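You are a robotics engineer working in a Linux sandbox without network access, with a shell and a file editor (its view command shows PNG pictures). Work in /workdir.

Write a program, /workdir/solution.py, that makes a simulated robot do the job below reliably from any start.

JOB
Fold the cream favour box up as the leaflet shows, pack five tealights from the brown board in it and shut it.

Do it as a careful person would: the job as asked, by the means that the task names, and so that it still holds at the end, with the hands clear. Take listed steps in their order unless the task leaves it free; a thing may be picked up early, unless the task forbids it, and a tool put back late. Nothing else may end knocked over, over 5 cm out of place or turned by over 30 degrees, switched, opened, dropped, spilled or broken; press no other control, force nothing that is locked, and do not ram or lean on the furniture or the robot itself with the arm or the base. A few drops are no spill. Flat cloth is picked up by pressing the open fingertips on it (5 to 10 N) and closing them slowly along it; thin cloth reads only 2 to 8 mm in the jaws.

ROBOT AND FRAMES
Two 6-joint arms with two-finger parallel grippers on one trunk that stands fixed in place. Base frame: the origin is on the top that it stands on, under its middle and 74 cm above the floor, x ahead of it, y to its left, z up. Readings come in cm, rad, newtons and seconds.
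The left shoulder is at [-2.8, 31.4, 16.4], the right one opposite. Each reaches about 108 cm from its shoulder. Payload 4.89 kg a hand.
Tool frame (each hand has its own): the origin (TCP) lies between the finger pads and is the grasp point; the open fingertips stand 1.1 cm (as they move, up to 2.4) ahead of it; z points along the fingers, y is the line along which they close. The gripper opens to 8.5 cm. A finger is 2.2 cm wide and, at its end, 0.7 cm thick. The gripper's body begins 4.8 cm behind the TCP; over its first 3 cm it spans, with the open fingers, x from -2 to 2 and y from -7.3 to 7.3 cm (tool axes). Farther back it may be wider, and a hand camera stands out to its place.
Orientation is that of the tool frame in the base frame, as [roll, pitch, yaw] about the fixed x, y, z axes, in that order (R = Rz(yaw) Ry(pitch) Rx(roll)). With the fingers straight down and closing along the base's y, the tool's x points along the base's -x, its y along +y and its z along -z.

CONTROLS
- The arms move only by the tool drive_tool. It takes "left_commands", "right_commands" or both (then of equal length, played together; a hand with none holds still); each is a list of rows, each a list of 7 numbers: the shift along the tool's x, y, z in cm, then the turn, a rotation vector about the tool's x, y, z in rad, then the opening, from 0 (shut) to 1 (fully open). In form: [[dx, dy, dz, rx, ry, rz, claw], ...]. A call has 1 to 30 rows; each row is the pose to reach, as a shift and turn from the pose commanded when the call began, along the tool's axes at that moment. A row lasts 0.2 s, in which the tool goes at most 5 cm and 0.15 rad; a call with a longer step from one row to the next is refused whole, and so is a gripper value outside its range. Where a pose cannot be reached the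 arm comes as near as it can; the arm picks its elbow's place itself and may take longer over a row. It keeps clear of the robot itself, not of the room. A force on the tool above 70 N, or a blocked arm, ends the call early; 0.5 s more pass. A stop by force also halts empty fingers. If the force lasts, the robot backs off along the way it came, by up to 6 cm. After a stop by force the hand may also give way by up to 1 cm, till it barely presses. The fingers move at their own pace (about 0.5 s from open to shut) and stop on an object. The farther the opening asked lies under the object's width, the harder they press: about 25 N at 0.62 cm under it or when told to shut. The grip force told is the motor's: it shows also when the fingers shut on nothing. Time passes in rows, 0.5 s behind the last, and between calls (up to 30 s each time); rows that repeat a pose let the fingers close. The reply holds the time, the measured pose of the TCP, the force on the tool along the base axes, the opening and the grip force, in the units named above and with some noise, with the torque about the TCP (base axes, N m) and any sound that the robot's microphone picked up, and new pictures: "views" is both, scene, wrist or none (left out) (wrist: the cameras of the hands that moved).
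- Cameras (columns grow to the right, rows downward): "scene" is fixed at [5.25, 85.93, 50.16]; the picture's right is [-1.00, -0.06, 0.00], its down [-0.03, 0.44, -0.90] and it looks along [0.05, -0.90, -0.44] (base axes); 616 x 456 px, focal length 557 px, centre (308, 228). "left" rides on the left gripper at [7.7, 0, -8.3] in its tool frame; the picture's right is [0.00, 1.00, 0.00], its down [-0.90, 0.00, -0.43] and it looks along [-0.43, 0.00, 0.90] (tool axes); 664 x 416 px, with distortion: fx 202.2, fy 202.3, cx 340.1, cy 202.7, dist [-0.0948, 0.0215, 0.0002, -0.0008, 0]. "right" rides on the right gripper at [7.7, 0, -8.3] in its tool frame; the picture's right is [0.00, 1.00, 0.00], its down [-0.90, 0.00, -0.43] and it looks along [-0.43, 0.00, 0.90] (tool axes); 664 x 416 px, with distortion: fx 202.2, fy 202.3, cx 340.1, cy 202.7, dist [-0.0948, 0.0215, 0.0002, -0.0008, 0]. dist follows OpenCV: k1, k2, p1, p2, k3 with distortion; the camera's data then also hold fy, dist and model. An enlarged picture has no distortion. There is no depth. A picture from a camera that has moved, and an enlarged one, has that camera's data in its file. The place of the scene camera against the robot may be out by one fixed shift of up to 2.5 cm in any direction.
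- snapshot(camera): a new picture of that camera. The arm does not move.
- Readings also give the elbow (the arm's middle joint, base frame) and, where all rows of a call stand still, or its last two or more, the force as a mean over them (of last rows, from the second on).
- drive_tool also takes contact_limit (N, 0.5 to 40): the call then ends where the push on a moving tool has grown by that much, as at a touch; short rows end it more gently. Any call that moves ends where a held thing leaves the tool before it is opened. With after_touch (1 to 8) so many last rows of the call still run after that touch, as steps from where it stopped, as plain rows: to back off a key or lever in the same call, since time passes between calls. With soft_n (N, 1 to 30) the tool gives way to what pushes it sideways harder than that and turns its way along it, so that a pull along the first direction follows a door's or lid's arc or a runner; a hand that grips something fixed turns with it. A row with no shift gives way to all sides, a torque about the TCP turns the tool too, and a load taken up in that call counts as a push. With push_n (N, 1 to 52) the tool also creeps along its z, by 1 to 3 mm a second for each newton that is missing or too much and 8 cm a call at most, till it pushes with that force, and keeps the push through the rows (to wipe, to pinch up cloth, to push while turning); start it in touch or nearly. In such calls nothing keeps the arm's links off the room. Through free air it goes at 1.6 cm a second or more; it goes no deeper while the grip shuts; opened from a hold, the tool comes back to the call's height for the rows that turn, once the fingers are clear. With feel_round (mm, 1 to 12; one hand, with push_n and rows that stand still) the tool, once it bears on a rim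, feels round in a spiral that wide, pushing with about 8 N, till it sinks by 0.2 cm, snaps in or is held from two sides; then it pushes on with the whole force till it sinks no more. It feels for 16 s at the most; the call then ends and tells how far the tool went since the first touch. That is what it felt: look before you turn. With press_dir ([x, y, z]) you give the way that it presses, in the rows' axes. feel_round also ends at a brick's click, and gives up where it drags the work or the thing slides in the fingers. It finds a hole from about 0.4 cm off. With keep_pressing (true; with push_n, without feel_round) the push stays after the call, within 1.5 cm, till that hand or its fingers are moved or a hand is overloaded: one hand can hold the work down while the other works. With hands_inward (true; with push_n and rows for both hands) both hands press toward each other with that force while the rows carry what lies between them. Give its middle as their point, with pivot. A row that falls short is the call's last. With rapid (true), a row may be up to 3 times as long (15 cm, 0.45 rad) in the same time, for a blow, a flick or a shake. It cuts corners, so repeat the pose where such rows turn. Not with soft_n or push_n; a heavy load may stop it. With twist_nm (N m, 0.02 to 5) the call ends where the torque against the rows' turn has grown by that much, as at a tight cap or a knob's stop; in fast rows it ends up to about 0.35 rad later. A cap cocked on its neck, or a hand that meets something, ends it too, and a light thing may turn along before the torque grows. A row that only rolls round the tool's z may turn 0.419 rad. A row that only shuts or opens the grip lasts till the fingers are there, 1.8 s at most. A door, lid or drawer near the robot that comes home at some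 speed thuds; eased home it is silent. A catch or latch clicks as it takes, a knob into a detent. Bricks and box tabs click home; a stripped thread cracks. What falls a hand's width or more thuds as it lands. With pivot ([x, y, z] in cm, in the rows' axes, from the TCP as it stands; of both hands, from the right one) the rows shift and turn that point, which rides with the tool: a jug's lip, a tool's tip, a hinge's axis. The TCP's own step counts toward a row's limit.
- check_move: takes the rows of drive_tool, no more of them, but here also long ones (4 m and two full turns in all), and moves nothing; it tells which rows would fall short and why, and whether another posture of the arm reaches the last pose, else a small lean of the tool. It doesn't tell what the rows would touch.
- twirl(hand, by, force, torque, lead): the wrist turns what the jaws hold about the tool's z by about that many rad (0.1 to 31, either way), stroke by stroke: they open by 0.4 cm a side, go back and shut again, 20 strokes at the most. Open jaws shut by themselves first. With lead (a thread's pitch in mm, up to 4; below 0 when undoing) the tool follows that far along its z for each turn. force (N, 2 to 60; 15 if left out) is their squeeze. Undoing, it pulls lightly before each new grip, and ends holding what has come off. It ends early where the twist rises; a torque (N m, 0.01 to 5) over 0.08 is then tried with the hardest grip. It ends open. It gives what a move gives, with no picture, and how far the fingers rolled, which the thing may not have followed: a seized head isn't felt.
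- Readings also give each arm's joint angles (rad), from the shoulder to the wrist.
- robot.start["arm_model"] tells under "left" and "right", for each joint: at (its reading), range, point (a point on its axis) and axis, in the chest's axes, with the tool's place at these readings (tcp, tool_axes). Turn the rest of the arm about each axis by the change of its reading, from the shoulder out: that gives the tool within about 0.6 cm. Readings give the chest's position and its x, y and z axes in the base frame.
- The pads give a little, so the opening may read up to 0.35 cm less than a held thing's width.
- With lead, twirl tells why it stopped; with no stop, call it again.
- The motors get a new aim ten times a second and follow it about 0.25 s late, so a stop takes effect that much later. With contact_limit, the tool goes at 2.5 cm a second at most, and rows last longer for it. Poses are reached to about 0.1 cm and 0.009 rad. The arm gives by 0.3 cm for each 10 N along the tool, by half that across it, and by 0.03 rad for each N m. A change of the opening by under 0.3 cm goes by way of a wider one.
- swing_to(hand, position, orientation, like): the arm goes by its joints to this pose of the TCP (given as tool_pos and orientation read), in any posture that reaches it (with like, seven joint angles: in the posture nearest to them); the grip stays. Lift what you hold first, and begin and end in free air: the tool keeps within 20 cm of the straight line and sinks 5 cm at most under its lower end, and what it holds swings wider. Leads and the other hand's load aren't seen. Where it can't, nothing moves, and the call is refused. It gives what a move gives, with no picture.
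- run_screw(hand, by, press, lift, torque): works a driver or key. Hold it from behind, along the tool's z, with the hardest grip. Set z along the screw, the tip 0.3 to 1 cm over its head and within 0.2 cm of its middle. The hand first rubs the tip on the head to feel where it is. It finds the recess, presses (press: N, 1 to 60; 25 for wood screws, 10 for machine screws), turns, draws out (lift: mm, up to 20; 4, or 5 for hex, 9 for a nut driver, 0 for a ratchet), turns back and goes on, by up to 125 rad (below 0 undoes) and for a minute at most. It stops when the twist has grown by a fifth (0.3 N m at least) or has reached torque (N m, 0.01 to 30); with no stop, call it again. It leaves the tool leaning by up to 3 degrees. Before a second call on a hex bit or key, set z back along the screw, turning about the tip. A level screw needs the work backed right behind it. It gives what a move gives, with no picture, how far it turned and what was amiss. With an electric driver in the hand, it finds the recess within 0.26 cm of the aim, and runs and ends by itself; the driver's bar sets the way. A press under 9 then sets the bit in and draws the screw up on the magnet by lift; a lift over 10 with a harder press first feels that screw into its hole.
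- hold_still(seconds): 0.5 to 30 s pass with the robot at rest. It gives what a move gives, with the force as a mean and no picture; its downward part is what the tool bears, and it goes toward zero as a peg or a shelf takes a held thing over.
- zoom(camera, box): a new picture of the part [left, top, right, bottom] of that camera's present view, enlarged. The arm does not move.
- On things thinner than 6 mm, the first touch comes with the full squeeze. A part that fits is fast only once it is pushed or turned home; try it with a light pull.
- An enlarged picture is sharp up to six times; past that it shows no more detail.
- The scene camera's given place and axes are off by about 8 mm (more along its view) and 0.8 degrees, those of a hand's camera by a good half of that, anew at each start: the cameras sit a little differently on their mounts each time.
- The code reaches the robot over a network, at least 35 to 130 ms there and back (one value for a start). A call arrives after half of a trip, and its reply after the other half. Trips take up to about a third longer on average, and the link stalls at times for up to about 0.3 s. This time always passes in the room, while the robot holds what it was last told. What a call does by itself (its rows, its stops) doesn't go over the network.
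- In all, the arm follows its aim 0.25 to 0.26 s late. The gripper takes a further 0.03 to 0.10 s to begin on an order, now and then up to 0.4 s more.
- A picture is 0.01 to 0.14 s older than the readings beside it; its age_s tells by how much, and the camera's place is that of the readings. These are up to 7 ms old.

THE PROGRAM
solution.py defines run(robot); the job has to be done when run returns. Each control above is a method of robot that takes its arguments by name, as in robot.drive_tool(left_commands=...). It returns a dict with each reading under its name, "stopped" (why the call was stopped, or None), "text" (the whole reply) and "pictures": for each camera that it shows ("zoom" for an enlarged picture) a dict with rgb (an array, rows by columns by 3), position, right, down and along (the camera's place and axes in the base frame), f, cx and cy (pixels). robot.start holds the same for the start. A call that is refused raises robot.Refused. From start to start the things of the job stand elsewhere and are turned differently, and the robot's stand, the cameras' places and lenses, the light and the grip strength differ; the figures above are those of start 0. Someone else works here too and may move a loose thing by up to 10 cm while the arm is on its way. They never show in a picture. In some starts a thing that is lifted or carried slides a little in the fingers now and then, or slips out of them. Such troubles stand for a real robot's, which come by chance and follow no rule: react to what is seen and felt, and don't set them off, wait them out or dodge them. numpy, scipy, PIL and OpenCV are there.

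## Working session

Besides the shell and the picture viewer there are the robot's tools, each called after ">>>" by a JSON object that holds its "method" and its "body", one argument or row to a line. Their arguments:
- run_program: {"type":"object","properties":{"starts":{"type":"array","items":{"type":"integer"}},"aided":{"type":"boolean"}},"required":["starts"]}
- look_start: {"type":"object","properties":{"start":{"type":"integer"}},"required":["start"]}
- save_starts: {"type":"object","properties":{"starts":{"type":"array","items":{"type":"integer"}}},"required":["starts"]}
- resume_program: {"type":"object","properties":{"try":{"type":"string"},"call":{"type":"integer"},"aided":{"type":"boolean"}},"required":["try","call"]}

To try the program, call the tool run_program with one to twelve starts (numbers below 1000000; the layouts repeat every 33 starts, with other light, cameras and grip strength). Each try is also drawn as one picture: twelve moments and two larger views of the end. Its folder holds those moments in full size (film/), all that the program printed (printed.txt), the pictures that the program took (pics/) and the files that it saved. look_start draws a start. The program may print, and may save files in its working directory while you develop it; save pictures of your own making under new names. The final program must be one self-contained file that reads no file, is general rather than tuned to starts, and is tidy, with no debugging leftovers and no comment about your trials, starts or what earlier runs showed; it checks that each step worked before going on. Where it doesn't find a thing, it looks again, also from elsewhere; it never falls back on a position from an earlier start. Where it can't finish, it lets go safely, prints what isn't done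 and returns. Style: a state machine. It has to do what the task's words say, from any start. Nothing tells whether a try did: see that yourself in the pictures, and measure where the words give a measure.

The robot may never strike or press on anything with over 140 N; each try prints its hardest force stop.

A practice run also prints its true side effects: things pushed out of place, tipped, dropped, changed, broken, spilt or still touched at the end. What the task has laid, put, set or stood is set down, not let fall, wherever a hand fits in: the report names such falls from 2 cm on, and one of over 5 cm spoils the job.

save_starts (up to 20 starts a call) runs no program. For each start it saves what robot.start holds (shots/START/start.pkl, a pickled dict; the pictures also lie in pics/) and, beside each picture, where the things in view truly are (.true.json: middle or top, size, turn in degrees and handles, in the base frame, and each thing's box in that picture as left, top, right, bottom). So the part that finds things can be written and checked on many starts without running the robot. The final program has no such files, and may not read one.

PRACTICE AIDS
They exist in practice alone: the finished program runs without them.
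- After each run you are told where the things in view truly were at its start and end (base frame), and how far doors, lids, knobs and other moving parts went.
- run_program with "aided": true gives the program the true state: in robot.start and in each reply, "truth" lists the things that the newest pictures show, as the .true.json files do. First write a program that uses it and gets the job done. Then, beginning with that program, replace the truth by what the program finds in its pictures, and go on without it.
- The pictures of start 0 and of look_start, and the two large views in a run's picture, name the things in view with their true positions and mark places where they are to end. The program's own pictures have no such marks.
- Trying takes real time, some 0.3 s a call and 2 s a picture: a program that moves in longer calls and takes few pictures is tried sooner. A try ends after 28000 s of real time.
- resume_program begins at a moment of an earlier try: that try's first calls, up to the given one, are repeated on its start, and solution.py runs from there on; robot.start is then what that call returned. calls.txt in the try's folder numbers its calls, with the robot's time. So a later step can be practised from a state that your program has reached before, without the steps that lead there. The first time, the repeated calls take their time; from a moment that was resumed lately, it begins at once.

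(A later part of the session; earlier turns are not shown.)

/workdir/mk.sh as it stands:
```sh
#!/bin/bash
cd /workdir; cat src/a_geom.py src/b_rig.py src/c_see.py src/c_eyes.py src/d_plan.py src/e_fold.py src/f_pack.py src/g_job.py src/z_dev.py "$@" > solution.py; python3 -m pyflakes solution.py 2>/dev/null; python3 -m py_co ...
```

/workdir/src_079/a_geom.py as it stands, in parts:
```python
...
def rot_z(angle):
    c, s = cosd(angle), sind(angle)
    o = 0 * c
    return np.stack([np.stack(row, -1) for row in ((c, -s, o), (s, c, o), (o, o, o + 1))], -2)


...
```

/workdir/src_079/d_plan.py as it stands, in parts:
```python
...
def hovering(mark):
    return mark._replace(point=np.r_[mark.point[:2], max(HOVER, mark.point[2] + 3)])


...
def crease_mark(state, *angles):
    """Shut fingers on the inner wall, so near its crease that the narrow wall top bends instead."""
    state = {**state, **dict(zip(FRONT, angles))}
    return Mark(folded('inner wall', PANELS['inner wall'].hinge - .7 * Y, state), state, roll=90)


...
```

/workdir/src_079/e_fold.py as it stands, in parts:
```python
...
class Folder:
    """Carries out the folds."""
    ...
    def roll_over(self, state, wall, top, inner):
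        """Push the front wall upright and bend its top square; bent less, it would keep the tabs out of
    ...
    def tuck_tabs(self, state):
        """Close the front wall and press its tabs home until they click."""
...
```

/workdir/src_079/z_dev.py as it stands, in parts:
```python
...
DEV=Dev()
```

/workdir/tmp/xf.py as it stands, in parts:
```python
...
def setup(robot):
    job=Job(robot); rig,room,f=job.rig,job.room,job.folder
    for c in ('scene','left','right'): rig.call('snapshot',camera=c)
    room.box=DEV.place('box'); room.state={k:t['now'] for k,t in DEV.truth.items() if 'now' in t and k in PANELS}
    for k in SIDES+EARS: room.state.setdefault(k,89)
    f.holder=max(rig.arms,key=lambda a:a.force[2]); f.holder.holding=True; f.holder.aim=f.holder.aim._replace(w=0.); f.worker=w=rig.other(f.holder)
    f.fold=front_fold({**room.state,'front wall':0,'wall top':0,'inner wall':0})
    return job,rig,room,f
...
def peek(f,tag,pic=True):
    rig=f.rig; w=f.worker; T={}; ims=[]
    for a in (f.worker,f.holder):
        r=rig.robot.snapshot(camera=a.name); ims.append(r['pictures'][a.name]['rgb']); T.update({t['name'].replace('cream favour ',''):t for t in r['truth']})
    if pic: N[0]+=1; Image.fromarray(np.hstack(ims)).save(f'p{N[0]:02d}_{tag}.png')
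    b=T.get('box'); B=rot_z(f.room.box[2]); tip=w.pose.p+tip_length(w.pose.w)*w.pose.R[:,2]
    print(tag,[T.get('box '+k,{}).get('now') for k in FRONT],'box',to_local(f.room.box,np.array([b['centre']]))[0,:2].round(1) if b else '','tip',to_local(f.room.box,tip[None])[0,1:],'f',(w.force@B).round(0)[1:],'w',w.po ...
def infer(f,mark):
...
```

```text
fold_front: stopped in row 3 (right hand): the force on the tool passed its limit at 80 N (the readings are from after the stop); the commanded pose is now the measured one
fold_front: stopped in row 3 (right hand): the force on the tool passed its limit at 70 N (the readings are from after the stop); the commanded pose is now the measured one
Not done: the tray is not folded; the left wing is not folded; the right wing is not folded; the flap is not folded; only 0 tealights are packed; the lid is not shut

start 2044: the program ran to its end; ended at 1018 s after 467 calls; force stops 0; side effects: none; picture: runs/080_start2044/film.png
truly, at the start (base frame, cm): cream favour box middle [11.7, 22.5, 0.2], turned 171.0 degrees; tealight middle [3.3, -13.8, 1.9], turned -123.0 degrees; cream favour box inside top [11.7, 22.4, 0.3], turned 171.0 degrees; tealight middle [3.4, -22.8, 1.9], turned -106.0 degrees; tealight middle [11.3, -18.2, 1.9], turned -89.0 degrees; tealight middle [19.3, -13.7, 1.9], turned -72.0 degrees; tealight middle [19.4, -22.7, 1.9], turned -55.0 degrees; box leaflet middle [40.0, -3.4, 13.3], turned -98.0 degrees; cream favour box left lid wing middle [18.9, 2.8, 0.2], turned to 0.0 degrees (shut 90.0, open 0.0); cream favour box left back ear middle [21.4, 11.7, 0.2], turned to 0.0 degrees (shut 90.0, open 0.0)
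truly, at the end (base frame, cm): cream favour box middle [21.2, 16.3, 0.2], turned 173.0 degrees; tealight middle [20.3, 19.1, 1.3], turned -68.0 degrees; tealight middle [25.8, 13.0, 1.3], turned -176.0 degrees; tealight middle [19.7, 13.3, 1.3], turned 71.0 degrees; tealight middle [16.5, 16.5, 1.3], turned -152.0 degrees; cream favour box wall top middle [21.9, 22.7, 5.5], turned to 80.7 degrees (shut 90.0, open 0.0); cream favour box front wall middle [22.0, 23.0, 2.8], turned to 89.5 degrees (shut 90.0, open 0.0); cream favour box inner wall middle [21.9, 22.3, 3.0], turned to 98.5 degrees (shut 90.0, open 0.0); cream favour box lid flap middle [21.8, 21.8, 3.1], turned to 86.7 degrees (shut 90.0, open 0.0); cream favour box lid middle [21.1, 15.6, 5.4], turned to 93.1 degrees (shut 90.0, open 0.0); cream favour box left lid wing middle [29.1, 15.0, 3.4], turned to 96.0 degrees (shut 90.0, open 0.0); cream favour box left side middle [29.8, 15.3, 2.8], turned to 90.0 degrees (shut 90.0, open 0.0); cream favour box right lid wing middle [13.2, 16.8, 3.4], turned to 97.3 degrees (shut 90.0, open 0.0); cream favour box right side middle [12.6, 17.3, 2.8], turned to 89.8 degrees (shut 90.0, open 0.0); cream favour box left back ear middle [26.1, 9.4, 2.8], turned to 89.5 degrees (shut 90.0, open 0.0); cream favour box back wall middle [20.4, 9.6, 2.8], turned to 87.7 degrees (shut 90.0, open 0.0)
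truly, parts that move: cream favour box left lid wing turns from 90 (shut) to 0 (open) degrees: 0 at the start, 0 to 162.3 on the way, 96 at the end; cream favour box left back ear turns from 90 (shut) to 0 (open) degrees: 0 at the start, -55.7 to 149.2 on the way, 89.5 at the end; cream favour box back wall turns from 90 (shut) to 0 (open) degrees: -0 at the start, -0.6 to 90.5 on the way, 87.7 at the end; cream favour box lid turns from 90 (shut) to 0 (open) degrees: -0 at the start, -0.1 to 93.1 on the way, 93.1 at the end; cream favour box left side turns from 90 (shut) to 0 (open) degrees: -0 at the start, -0 to 153.9 on the way, 90 at the end; cream favour box right back ear turns from 90 (shut) to 0 (open) degrees: 0 at the start, -62.1 to 151.2 on the way, 87.6 at the end; cream favour box right side turns from 90 (shut) to 0 (open) degrees: -0 at the start, -0 to 155.8 on the way, 89.8 at the end; cream favour box front wall turns from 90 (shut) to 0 (open) degrees: -0 at the start, -0.2 to 90.7 on the way, 89.5 at the end
pack: a tealight has moved
The box is folded, packed and shut.

start 2045: the program ran to its end; ended at 966 s after 457 calls; force stops 0; side effects: none; picture: runs/080_start2045/film.png
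truly, at the start (base frame, cm): cream favour box middle [8.5, 21.2, 0.2], turned 155.0 degrees; tealight middle [14.9, -23.9, 1.9], turned -45.0 degrees; cream favour box inside top [8.5, 21.0, 0.3], turned 155.0 degrees; tealight middle [20.9, -17.0, 1.9], turned -11.0 degrees; tealight middle [23.7, -25.7, 1.9], turned -28.0 degrees; tealight middle [18.1, -8.2, 1.9], turned 6.0 degrees; tealight middle [26.9, -10.0, 1.9], turned 23.0 degrees; box leaflet middle [49.4, 9.2, 13.3], turned -94.0 degrees; brown board middle [20.9, -17.0, 0.5], turned -11.0 degrees
truly, at the end (base frame, cm): cream favour box middle [28.5, 5.1, 0.2], turned 70.0 degrees; tealight middle [29.3, -0.5, 1.3], turned 81.0 degrees; cream favour box wall top middle [34.4, 2.9, 5.5], turned to 84.8 degrees (shut 90.0, open 0.0); cream favour box left front ear middle [32.5, -2.5, 2.8], turned to 89.6 degrees (shut 90.0, open 0.0); cream favour box front wall middle [34.8, 2.8, 2.8], turned to 89.5 degrees (shut 90.0, open 0.0); cream favour box inner wall middle [34.1, 3.0, 2.9], turned to 94.4 degrees (shut 90.0, open 0.0); cream favour box lid flap middle [33.7, 3.2, 3.2], turned to 87.2 degrees (shut 90.0, open 0.0); cream favour box lid middle [27.8, 5.3, 5.4], turned to 92.6 degrees (shut 90.0, open 0.0); cream favour box left lid wing middle [25.4, -2.3, 3.5], turned to 95.7 degrees (shut 90.0, open 0.0); cream favour box left side middle [25.5, -3.1, 2.8], turned to 89.7 degrees (shut 90.0, open 0.0); box leaflet middle [49.4, 9.2, 13.3], turned -94.0 degrees; cream favour box right side middle [31.4, 13.2, 2.8], turned to 89.9 degrees (shut 90.0, open 0.0); cream favour box back wall middle [22.1, 7.3, 2.8], turned to 87.7 degrees (shut 90.0, open 0.0); brown board middle [20.9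, -17.0, 0.5], turned -11.0 degrees
truly, parts that move: cream favour box left front ear turns from 90 (shut) to 0 (open) degrees: -0 at the start, -60.9 to 149.7 on the way, 89.6 at the end; cream favour box back wall turns from 90 (shut) to 0 (open) degrees: -0 at the start, -0.6 to 90.5 on the way, 87.7 at the end; cream favour box left back ear turns from 90 (shut) to 0 (open) degrees: 0 at the start, -60.9 to 148.5 on the way, 88.1 at the end; cream favour box left side turns from 90 (shut) to 0 (open) degrees: -0 at the start, -0 to 155.5 on the way, 89.7 at the end; cream favour box lid turns from 90 (shut) to 0 (open) degrees: -0 at the start, -0.1 to 92.7 on the way, 92.6 at the end; cream favour box right back ear turns from 90 (shut) to 0 (open) degrees: 0 at the start, -59.4 to 149.9 on the way, 87.8 at the end; cream favour box right side turns from 90 (shut) to 0 (open) degrees: -0 at the start, -0 to 155 on the way, 89.9 at the end; cream favour box front wall turns from 90 (shut) to 0 (open) degrees: -0 at the start, -0.1 to 90.5 on the way, 89.5 at the end
The box is folded, packed and shut.

start 2046: the program ran to its end; ended at 1112 s after 481 calls; force stops 0; side effects: none; picture: runs/080_start2046/film.png
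truly, at the start (base frame, cm): cream favour box middle [14.0, 17.5, 0.2], turned -170.0 degrees; tealight middle [9.6, -24.2, 1.9], turned -87.0 degrees; tealight middle [17.4, -19.4, 1.9], turned -70.0 degrees; tealight middle [1.4, -20.1, 1.9], turned -121.0 degrees; tealight middle [1.9, -29.1, 1.9], turned -104.0 degrees; tealight middle [17.8, -28.4, 1.9], turned -53.0 degrees; box leaflet middle [40.6, -1.9, 13.3], turned -105.0 degrees; large taped parcel middle [-5.0, -88.0, 9.0], turned -2.0 degrees; cream favour box left lid wing middle [27.3, 1.1, 0.2], turned to 0.0 degrees (shut 90.0, open 0.0)
truly, at the end (base frame, cm): cream favour box lid middle [23.3, 27.0, 5.4], turned to 93.1 degrees (shut 90.0, open 0.0); cream favour box wall top middle [16.9, 24.1, 5.4], turned to 93.5 degrees (shut 90.0, open 0.0); cream favour box right lid wing middle [26.3, 19.5, 3.4], turned to 95.4 degrees (shut 90.0, open 0.0); cream favour box back wall middle [28.9, 29.4, 2.8], turned to 87.7 degrees (shut 90.0, open 0.0); cream favour box right side middle [26.2, 18.8, 2.8], turned to 89.9 degrees (shut 90.0, open 0.0); cream favour box lid flap middle [17.6, 24.5, 3.1], turned to 86.7 degrees (shut 90.0, open 0.0); cream favour box inner wall middle [17.2, 24.3, 2.8], turned to 85.7 degrees (shut 90.0, open 0.0); cream favour box front wall middle [16.6, 24.0, 2.8], turned to 89.5 degrees (shut 90.0, open 0.0); cream favour box left lid wing middle [19.8, 34.2, 3.4], turned to 96.2 degrees (shut 90.0, open 0.0); cream favour box left side middle [19.2, 34.6, 2.8], turned to 89.9 degrees (shut 90.0, open 0.0); box leaflet middle [40.6, -1.9, 13.3], turned -105.0 degrees
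truly, parts that move: cream favour box left lid wing turns from 90 (shut) to 0 (open) degrees: 0 at the start, 0 to 161.3 on the way, 96.2 at the end; cream favour box left side turns from 90 (shut) to 0 (open) degrees: -0 at the start, -0 to 154.5 on the way, 89.9 at the end; cream favour box back wall turns from 90 (shut) to 0 (open) degrees: -0 at the start, -0.7 to 90.5 on the way, 87.7 at the end; cream favour box right back ear turns from 90 (shut) to 0 (open) degrees: 0 at the start, -47.8 to 150.5 on the way, 89.5 at the end; cream favour box right side turns from 90 (shut) to 0 (open) degrees: -0 at the start, -0 to 151.7 on the way, 89.9 at the end; cream favour box lid turns from 90 (shut) to 0 (open) degrees: -0 at the start, -0.1 to 93.5 on the way, 93.1 at the end; cream favour box left back ear turns from 90 (shut) to 0 (open) degrees: 0 at the start, -57.5 to 148.4 on the way, 87.8 at the end; cream favour box front wall turns from 90 (shut) to 0 (open) degrees: -0 at the start, -0.1 to 90.5 on the way, 89.5 at the end
The box is folded, packed and shut.

start 2047: the program ran to its end; ended at 1116 s after 519 calls; force stops 0; side effects: none; picture: runs/080_start2047/film.png
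truly, at the start (base frame, cm): cream favour box middle [18.1, 16.4, 0.2], turned 149.0 degrees; tealight middle [8.1, -24.6, 1.9], turned -115.0 degrees; cream favour box inside top [18.0, 16.3, 0.3], turned 149.0 degrees; tealight middle [24.0, -26.8, 1.9], turned -64.0 degrees; tealight middle [16.7, -21.2, 1.9], turned -98.0 degrees; tealight middle [9.3, -15.7, 1.9], turned -132.0 degrees; tealight middle [25.2, -17.9, 1.9], turned -81.0 degrees; box leaflet middle [47.1, 3.3, 13.3], turned -95.0 degrees; cream favour box left side middle [27.8, 10.5, 0.2], turned to -0.0 degrees (shut 90.0, open 0.0); cream favour box left back ear middle [22.9, 2.7, 0.2], turned to 0.0 degrees (shut 90.0, open 0.0); cream favour box left front ear middle [32.6, 18.4, 0.2], turned to -0.0 degrees (shut 90.0, open 0.0); cream favour box left lid wing middle [17.2, -4.6, 0.2], turned to 0.0 degrees (shut 90.0, open 0.0); brown board middle [16.7, -21.2, 0.5], turned -98.0 degrees; cream favour box back wall middle [13.2, 8.5, 0.2], turned to -0.0 degrees (shut 90.0, open 0.0)
truly, at the end (base frame, cm): cream favour box middle [23.9, -1.4, 0.2], turned 17.0 degrees; cream favour box inside top [23.9, -1.3, 0.3], turned 17.0 degrees; cream favour box wall top middle [25.7, -7.5, 5.4], turned to 93.3 degrees (shut 90.0, open 0.0); cream favour box front wall middle [25.8, -7.8, 2.8], turned to 89.5 degrees (shut 90.0, open 0.0); cream favour box inner wall middle [25.6, -7.1, 2.8], turned to 85.9 degrees (shut 90.0, open 0.0); cream favour box lid middle [23.7, -0.7, 5.2], turned to 94.3 degrees (shut 90.0, open 0.0); cream favour box right lid wing middle [31.4, 1.3, 3.3], turned to 96.6 degrees (shut 90.0, open 0.0); cream favour box right side middle [32.2, 1.1, 2.8],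 turned to 90.4 degrees (shut 90.0, open 0.0); brown board middle [16.7, -21.2, 0.5], turned -98.0 degrees; cream favour box left lid wing middle [16.0, -3.3, 3.3], turned to 93.0 degrees (shut 90.0, open 0.0); cream favour box left side middle [15.6, -3.9, 2.8], turned to 89.9 degrees (shut 90.0, open 0.0); cream favour box back wall middle [22.0, 5.1, 2.8], turned to 87.8 degrees (shut 90.0, open 0.0); box leaflet middle [47.1, 3.3, 13.3], turned -95.0 degrees
truly, parts that move: cream favour box left side turns from 90 (shut) to 0 (open) degrees: -0 at the start, -0 to 154.5 on the way, 89.9 at the end; cream favour box left back ear turns from 90 (shut) to 0 (open) degrees: 0 at the start, -57.7 to 147.4 on the way, 87.5 at the end; cream favour box left front ear turns from 90 (shut) to 0 (open) degrees: -0 at the start, -57.8 to 149.8 on the way, 89.6 at the end; cream favour box left lid wing turns from 90 (shut) to 0 (open) degrees: 0 at the start, 0 to 156.2 on the way, 93 at the end; cream favour box back wall turns from 90 (shut) to 0 (open) degrees: -0 at the start, -0.4 to 90.5 on the way, 87.8 at the end; cream favour box front wall turns from 90 (shut) to 0 (open) degrees: -0 at the start, -0.2 to 90.6 on the way, 89.5 at the end; cream favour box wall top turns from 90 (shut) to 0 (open) degrees: -0 at the start, -0 to 98.1 on the way, 93.3 at the end; cream favour box right back ear turns from 90 (shut) to 0 (open) degrees: 0 at the start, -55.4 to 150 on the way, 88.1 at the end
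fold_lid_flap: the edge is not where it was seen
fold_lid_flap: the edge is not where it was seen
pack: a tealight has moved
The box is folded, packed and shut.

start 2048: the program ran to its end; ended at 1094 s after 499 calls; force stops 0; side effects: none; picture: runs/080_start2048/film.png
truly, at the start (base frame, cm): cream favour box middle [16.7, 24.6, 0.2], turned 165.0 degrees; tealight middle [2.9, -14.8, 1.9], turned -126.0 degrees; tealight middle [18.5, -24.4, 1.9], turned -58.0 degrees; tealight middle [2.6, -23.8, 1.9], turned -109.0 degrees; tealight middle [18.9, -15.4, 1.9], turned -75.0 degrees; tealight middle [10.7, -19.6, 1.9], turned -92.0 degrees; box leaflet middle [43.8, 15.7, 13.3], turned -104.0 degrees; cream favour box left side middle [27.7, 21.7, 0.2], turned to -0.0 degrees (shut 90.0, open 0.0); cream favour box left back ear middle [25.3, 12.8, 0.2], turned to 0.0 degrees (shut 90.0, open 0.0); cream favour box left front ear middle [30.0, 30.7, 0.2], turned to -0.0 degrees (shut 90.0, open 0.0); cream favour box left lid wing middle [21.9, 4.2, 0.2], turned to 0.0 degrees (shut 90.0, open 0.0)
truly, at the end (base frame, cm): cream favour box inside top [17.2, 15.1, 0.3], turned 82.0 degrees; cream favour box lid middle [16.7, 15.2, 5.4], turned to 93.1 degrees (shut 90.0, open 0.0); cream favour box wall top middle [23.7, 14.2, 5.5], turned to 88.0 degrees (shut 90.0, open 0.0); cream favour box back wall middle [10.7, 16.1, 2.8], turned to 87.7 degrees (shut 90.0, open 0.0); cream favour box right side middle [18.6, 23.7, 2.8], turned to 89.6 degrees (shut 90.0, open 0.0); cream favour box lid flap middle [22.8, 14.3, 3.1], turned to 86.6 degrees (shut 90.0, open 0.0); cream favour box inner wall middle [23.3,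 14.3, 2.9], turned to 91.3 degrees (shut 90.0, open 0.0); cream favour box front wall middle [24.0, 14.2, 2.8], turned to 89.5 degrees (shut 90.0, open 0.0); cream favour box left lid wing middle [15.8, 7.3, 3.4], turned to 96.7 degrees (shut 90.0, open 0.0); cream favour box left side middle [16.1, 6.6, 2.8], turned to 89.9 degrees (shut 90.0, open 0.0); box leaflet middle [43.8, 15.7, 13.3], turned -104.0 degrees; brown board middle [10.7, -19.6, 0.5], turned -92.0 degrees
truly, parts that move: cream favour box left side turns from 90 (shut) to 0 (open) degrees: -0 at the start, -0 to 155 on the way, 89.9 at the end; cream favour box left back ear turns from 90 (shut) to 0 (open) degrees: 0 at the start, -59.4 to 147.7 on the way, 87.6 at the end; cream favour box left front ear turns from 90 (shut) to 0 (open) degrees: -0 at the start, -59.5 to 150.2 on the way, 89.6 at the end; cream favour box left lid wing turns from 90 (shut) to 0 (open) degrees: 0 at the start, 0 to 162.4 on the way, 96.7 at the end; cream favour box back wall turns from 90 (shut) to 0 (open) degrees: -0 at the start, -0.7 to 90.5 on the way, 87.7 at the end; cream favour box lid turns from 90 (shut) to 0 (open) degrees: -0 at the start, -0 to 93.6 on the way, 93.1 at the end; cream favour box right back ear turns from 90 (shut) to 0 (open) degrees: 0 at the start, -53.7 to 149.7 on the way, 89.5 at the end; cream favour box right side turns from 90 (shut) to 0 (open) degrees: -0 at the start, -0 to 153.3 on the way, 89.6 at the end
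The box is folded, packed and shut.
```

```bash
cd /workdir; cat > tools/fr.py <<'P'
import sys,re
for d in sys.argv[1:]:
    L=[l.split() for l in open(f'runs/{d}/calls.txt') if l[0].isdigit()]
    H=[i for i,l in enumerate(L) if l[3]=='hold_still']
    i=H[5]
    t=[float(l[1]) for l in L]
    j=next(k for k in range(i,len(L)) if L[k][3]=='snapshot' and all(l[3]=='drive_tool' for l in L[k+1:k+16]))
    print(d,' '.join(f"{L[k][0]}{L[k][3][0]}:{t[k]-t[k-1]:.1f}" for k in range(j,j+32)))
P
python3 tools/fr.py 080_start2043 080_start2040 080_start2038 079_start2036 080_start2042 080_start2041
```

```text
080_start2043 209s:0.1 210d:1.6 211d:1.4 212d:3.0 213d:1.1 214d:1.4 215d:2.0 216d:6.4 217d:1.8 218d:3.6 219d:3.2 220d:1.3 221d:1.6 222d:1.8 223d:1.4 224d:0.8 225d:2.3 226d:1.8 227d:3.0 228d:3.4 229d:2.6 230d:1.2 231d:1.0 232d:1.7 233d:1.4 234d:2.4 235d:1.2 236d:1.0 237d:1.2 238d:2.0 239d:0.9 240d:1.2
080_start2040 211s:0.1 212d:1.6 213d:1.4 214d:3.0 215d:1.1 216d:1.4 217d:2.1 218d:6.4 219d:1.7 220d:3.6 221d:3.2 222d:1.4 223d:1.5 224d:1.8 225d:1.4 226d:0.7 227d:2.4 228d:1.8 229d:3.0 230d:3.3 231d:3.1 232d:1.2 233d:1.5 234d:6.2 235d:2.3 236d:2.2 237d:5.8 238d:2.8 239d:2.8 240s:0.0 241s:0.1 242d:3.6
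080_start2038 204s:0.1 205d:1.7 206d:1.5 207d:3.0 208d:1.3 209d:1.4 210d:2.1 211d:6.4 212d:1.9 213d:3.6 214d:3.3 215d:1.5 216d:1.6 217d:1.8 218d:3.1 219d:3.4 220d:2.7 221d:1.8 222d:1.5 223d:1.5 224d:1.4 225d:2.0 226d:1.3 227d:1.0 228d:1.3 229d:2.1 230d:1.0 231d:0.8 232d:1.7 233d:4.1 234d:1.6 235s:0.2
079_start2036 192s:0.2 193d:1.6 194d:1.4 195d:3.1 196d:1.2 197d:1.4 198d:2.1 199d:6.4 200d:1.8 201d:3.7 202d:3.2 203d:1.4 204d:1.6 205d:1.8 206d:3.1 207d:3.4 208d:2.6 209d:1.8 210d:1.0 211d:1.4 212d:1.5 213d:1.6 214d:1.2 215d:1.0 216d:1.2 217d:2.1 218d:1.0 219d:0.8 220d:1.6 221d:3.5 222d:1.6 223s:0.1
080_start2042 205s:0.1 206d:1.7 207d:1.4 208d:3.0 209d:1.3 210d:1.4 211d:2.0 212d:6.5 213d:1.8 214d:4.2 215d:3.3 216d:1.4 217d:1.6 218d:1.8 219d:3.1 220d:3.4 221d:2.7 222d:1.5 223d:0.9 224d:1.2 225d:1.0 226d:1.4 227d:1.4 228d:2.1 229d:1.2 230d:1.0 231d:1.4 232d:1.6 233d:3.0 234d:1.9 235s:0.1 236d:5.7
080_start2041 216s:0.0 217d:1.7 218d:1.3 219d:3.0 220d:1.1 221d:1.4 222d:1.9 223d:6.4 224d:1.7 225d:3.6 226d:3.2 227d:1.3 228d:1.6 229d:1.7 230d:3.0 231d:3.3 232d:2.6 233d:1.6 234d:1.0 235d:1.3 236d:1.4 237d:2.4 238d:1.2 239d:1.0 240d:1.2 241d:1.6 242d:6.6 243d:0.8 244d:1.5 245s:0.1 246d:4.2 247d:4.2
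```

```bash
cd /workdir; cat > tmp/x3.py <<'P'
def run(robot):
    job,rig,room,f=setup(robot); state=room.state
    DEV.say=lambda f,tag: peek(f,tag,False)
    f.worker.aim=f.worker.aim._replace(w=0.)
    y,z=infer(f,hovering(crease_mark(state, 20, 10, 5))); room.box=room.box+rot_z(room.box[2])@(y*Y); peek(f,'start')
    try:
        f.roll_over(state,42,22,18)
        f.tuck_tabs(state)
    except Trouble as t: print(t)
    print(rig.sounds); peek(f,'end')
P
sed -i 's/(w.force@B).round(0)\[1:\]/(w.force@B).round(1)[1:]/' tmp/xf.py
cat > tmp/x5.py <<'P'
Folder.tuck_tabs=lambda self,state: None
P
./mk.sh tmp/xf.py tmp/x3.py tmp/x5.py
```

```text
(no output)
```

>>> {"method": "resume_program", "body": {
  "try": "080_start2043",
  "call": 218,
  "aided": true
}}

```text
start 2043: the program ran to its end; ended at 525 s after 35 calls; force stops 0; side effects: favour is still touched; favour front is still touched; favour inner is still touched; picture: runs/081_start2043/film.png
truly, at the start (base frame, cm): cream favour box middle [9.4, 27.0, 0.2], turned -7.0 degrees; tealight middle [21.8, -31.2, 1.9], turned -69.0 degrees; cream favour box inside top [9.4, 27.2, 0.3], turned -7.0 degrees; tealight middle [6.3, -27.6, 1.9], turned -120.0 degrees; tealight middle [15.1, -25.0, 1.9], turned -103.0 degrees; tealight middle [8.3, -18.9, 1.9], turned -137.0 degrees; tealight middle [23.9, -22.4, 1.9], turned -86.0 degrees; box leaflet middle [37.7, 10.3, 13.3], turned -97.0 degrees
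truly, at the end (base frame, cm): cream favour box middle [14.7, 19.8, 0.1], turned 6.0 degrees; cream favour box inside top [14.7, 20.0, 0.3], turned 6.0 degrees; tealight middle [8.3, -18.9, 1.9], turned -137.0 degrees; cream favour box wall top middle [15.3, 13.5, 5.7], turned to 34.6 degrees (shut 90.0, open 0.0); cream favour box inner wall middle [15.1, 15.5, 4.2], turned to 99.6 degrees (shut 90.0, open 0.0); cream favour box front wall middle [15.4, 13.2, 2.8], turned to 90.7 degrees (shut 90.0, open 0.0); cream favour box right back ear middle [20.1, 26.9, 3.1], turned to 87.0 degrees (shut 90.0, open 0.0); cream favour box right front ear middle [21.3, 14.3, 3.1], turned to 92.1 degrees (shut 90.0, open 0.0); cream favour box back wall middle [13.8, 29.1, 0.1], turned to 0.3 degrees (shut 90.0, open 0.0); cream favour box right side middle [23.6, 20.7, 2.8], turned to 83.8 degrees (shut 90.0, open 0.0); cream favour box left back ear middle [8.3, 25.7, 2.9], turned to 87.1 degrees (shut 90.0, open 0.0); cream favour box left side middle [6.0, 19.0, 2.8], turned to 88.7 degrees (shut 90.0, open 0.0); cream favour box lid middle [12.9, 37.9, 0.2], turned to -0.3 degrees (shut 90.0, open 0.0); cream favour box right lid wing middle [23.0, 39.2, 0.2], turned to 0.0 degrees (shut 90.0, open 0.0); cream favour box left lid wing middle [2.8, 37.2, 0.2], turned to 0.0 degrees (shut 90.0, open 0.0); box leaflet middle [37.7, 10.3, 13.3], turned -97.0 degrees
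truly, parts that move: cream favour box right side turns from 90 (shut) to 0 (open) degrees: -0 at the start, -0 to 152.7 on the way, 83.8 at the end; cream favour box front wall turns from 90 (shut) to 0 (open) degrees: -0 at the start, -0.1 to 91.4 on the way, 90.7 at the end; cream favour box back wall turns from 90 (shut) to 0 (open) degrees: -0 at the start, -0.6 to 0.5 on the way, 0.3 at the end; cream favour box right back ear turns from 90 (shut) to 0 (open) degrees: 0 at the start, -51.6 to 148.4 on the way, 87 at the end; cream favour box inner wall turns from 90 (shut) to 0 (open) degrees: 0 at the start, 0 to 99.6 on the way, 99.6 at the end; cream favour box left side turns from 90 (shut) to 0 (open) degrees: -0 at the start, -0 to 155.9 on the way, 88.7 at the end; cream favour box left front ear turns from 90 (shut) to 0 (open) degrees: -0 at the start, -62.4 to 149.8 on the way, 96.4 at the end; cream favour box left back ear turns from 90 (shut) to 0 (open) degrees: 0 at the start, -62.3 to 148.9 on the way, 87.1 at the end
stance [  0.46  -4.   -12.72   0.5 ] offset y,z [-0.2  -0.06] cost 0.0
start [48.6, 14.3, 12.8] box [-0.   0.2] tip [-13.56   9.18] f [-0.1  0. ] w 0.01 0.0
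crease [91.2, 41.4, 20.4] box [-0.   0.2] tip [-5.91  6.34] f [-7.2 11.8] w 0.01 0.0
flat [91.4, 56.2, 20.4] box [-0.   0.2] tip [-5.73  6.13] f [-6.2 32.7] w 0.01 0.0
relax [91.2, 46.2, 20.4] box [-0.   0.2] tip [-5.68  6.43] f [-4.2  3.8] w 0.01 0.0
flat [86.3, 51.8, 62.3] box [-0.  -0.4] tip [-5.57  5.84] f [ 2.1 20.5] w 0.01 0.0
relax [85.8, 45.0, 44.9] box [-0.  -0.4] tip [-5.62  6.43] f [0.1 3.2] w 0.01 0.0
flat [87.1, 50.3, 74.0] box [-0.  -0.4] tip [-5.58  5.58] f [ 6.3 15.9] w 0.01 0.0
trap [77.6, 43.9, 55.4] box [-0.  -0.4] tip [-7.63  5.29] f [0.1 3.4] w 4.3 4.2
catch [90.9, 39.1, 74.5] box [-0.  -0.4] tip [-5.07  4.7 ] f [-8.5  2.3] w 4.14 4.2

end [90.7, 34.5, 99.6] box [-0.  -0.4] tip [-5.38  3.45] f [-12.   34.8] w 3.54 3.16
```

>>> {"method": "resume_program", "body": {
  "try": "080_start2040",
  "call": 220,
  "aided": true
}}

```text
start 2040: the program ran to its end; ended at 525 s after 35 calls; force stops 0; side effects: favour is still touched; favour front is still touched; favour inner is still touched; picture: runs/082_start2040/film.png
truly, at the start (base frame, cm): cream favour box middle [8.3, 22.3, 0.2], turned 160.0 degrees; tealight middle [27.9, -23.8, 1.9], turned -62.0 degrees; cream favour box inside top [8.2, 22.1, 0.3], turned 160.0 degrees; tealight middle [20.4, -18.5, 1.9], turned -96.0 degrees; tealight middle [28.9, -14.9, 1.9], turned -79.0 degrees; tealight middle [13.0, -13.1, 1.9], turned -130.0 degrees; tealight middle [12.0, -22.1, 1.9], turned -113.0 degrees; box leaflet middle [42.4, 20.6, 13.3], turned -96.0 degrees; cream favour box left front ear middle [22.1, 27.1, 0.2], turned to -0.0 degrees (shut 90.0, open 0.0); cream favour box left side middle [18.9, 18.4, 0.2], turned to -0.0 degrees (shut 90.0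, open 0.0)
truly, at the end (base frame, cm): cream favour box middle [15.1, 12.1, 0.1], turned 23.0 degrees; tealight middle [27.9, -23.8, 1.9], turned -62.0 degrees; cream favour box inside top [15.0, 12.3, 0.3], turned 23.0 degrees; tealight middle [20.4, -18.5, 1.9], turned -96.0 degrees; tealight middle [28.9, -14.9, 1.9], turned -79.0 degrees; tealight middle [13.0, -13.1, 1.9], turned -130.0 degrees; tealight middle [12.0, -22.1, 1.9], turned -113.0 degrees; cream favour box inner wall middle [16.9, 8.0, 3.2], turned to 49.0 degrees (shut 90.0, open 0.0); cream favour box wall top middle [17.6, 6.4, 5.4], turned to 96.5 degrees (shut 90.0, open 0.0); cream favour box front wall middle [17.7, 6.0, 2.8], turned to 90.5 degrees (shut 90.0, open 0.0); cream favour box right front ear middle [22.8, 8.7, 2.8], turned to 92.2 degrees (shut 90.0, open 0.0); cream favour box left back ear middle [7.3, 15.8, 2.8], turned to 86.5 degrees (shut 90.0, open 0.0); cream favour box back wall middle [11.4, 20.7, 0.2], turned to 0.6 degrees (shut 90.0, open 0.0); cream favour box right back ear middle [17.8, 20.3, 2.8], turned to 87.0 degrees (shut 90.0, open 0.0); cream favour box left side middle [7.2, 8.7, 2.8], turned to 90.5 degrees (shut 90.0, open 0.0); cream favour box right side middle [23.0, 15.5, 2.8], turned to 90.6 degrees (shut 90.0, open 0.0)
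truly, parts that move: cream favour box left front ear turns from 90 (shut) to 0 (open) degrees: -0 at the start, -60.5 to 150 on the way, 97.3 at the end; cream favour box left side turns from 90 (shut) to 0 (open) degrees: -0 at the start, -0 to 155.4 on the way, 90.5 at the end; cream favour box back wall turns from 90 (shut) to 0 (open) degrees: -0 at the start, -0.6 to 0.8 on the way, 0.6 at the end; cream favour box left back ear turns from 90 (shut) to 0 (open) degrees: 0 at the start, -60.5 to 148.6 on the way, 86.5 at the end; cream favour box lid turns from 90 (shut) to 0 (open) degrees: -0 at the start, -0.1 to 1 on the way, -0.1 at the end; cream favour box right back ear turns from 90 (shut) to 0 (open) degrees: 0 at the start, -62.1 to 149.5 on the way, 87 at the end; cream favour box right side turns from 90 (shut) to 0 (open) degrees: -0 at the start, -0 to 155.8 on the way, 90.6 at the end; cream favour box front wall turns from 90 (shut) to 0 (open) degrees: -0 at the start, -0.1 to 91.1 on the way, 90.5 at the end
stance [ 1.28 -4.   -1.78  3.5 ] offset y,z [-0.1  -0.03] cost 0.01
start [48.4, 18.9, 8.6] box [-0.   0.1] tip [-13.55   9.  ] f [0.5 0. ] w 0.0 0.0
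crease [91.1, 56.2, 10.7] box [-0.   0.1] tip [-6.04  5.96] f [-10.4  14. ] w 0.0 0.0
flat [91.1, 68.1, -2.5] box [-0.   0.1] tip [-5.88  5.83] f [-10.4  33.8] w 0.0 0.0
relax [91.0, 58.6, 8.2] box [-0.   0.1] tip [-5.68  6.16] f [-4.3  4.5] w 0.0 0.0
flat [83.9, 90.2, 20.0] box [-0.  -0.5] tip [-5.73  5.32] f [-0.1 20.6] w 0.0 0.0
relax [84.5, 75.2, 11.4] box [-0.  -0.5] tip [-5.62  6.07] f [-0.5  1.6] w 0.0 0.0
flat [83.2, 90.4, 18.7] box [-0.  -0.5] tip [-5.68  5.3 ] f [ 4.3 20.1] w 0.0 0.0
trap [77.6, 80.7, 11.4] box [ 0.1 -0.5] tip [-7.49  5.  ] f [-0.3  3.1] w 4.23 4.2
catch [90.7, 85.5, 22.4] box [ 0.  -0.4] tip [-5.11  4.27] f [-14.8   0.1] w 4.5 4.2

end [90.5, 96.5, 49.4] box [ 0.  -0.4] tip [-5.62  2.19] f [-12.   12.4] w 3.33 3.16
```

```bash
cd /workdir; cp tmp/final_079.py solution.py; ls; wc -l solution.py src/*; diff -r src src_079 && echo same
```

```text
__pycache__
e1.py
e10.py
e2.py
e3.py
e4.py
e5.py
e6.py
e7.py
e8.py
e9.py
kin0.py
lib0.py
lib1.py
log.txt
mk.sh
ops1.py
ops2.py
pics
plan1.py
runs
shots
solution.py
src
src_046
src_048
src_049
src_050
src_053
src_059
src_071
src_079
start0
strip.sh
tmp
tools
  2098 solution.py
   418 src/a_geom.py
   219 src/b_rig.py
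   165 src/c_eyes.py
   324 src/c_see.py
   318 src/d_plan.py
   382 src/e_fold.py
   157 src/f_pack.py
   158 src/g_job.py
    30 src/x1.py
     9 src/x2.py
    47 src/x3.py
     8 src/x4.py
    50 src/y_truth.py
    43 src/z_dev.py
  4426 total
same
```

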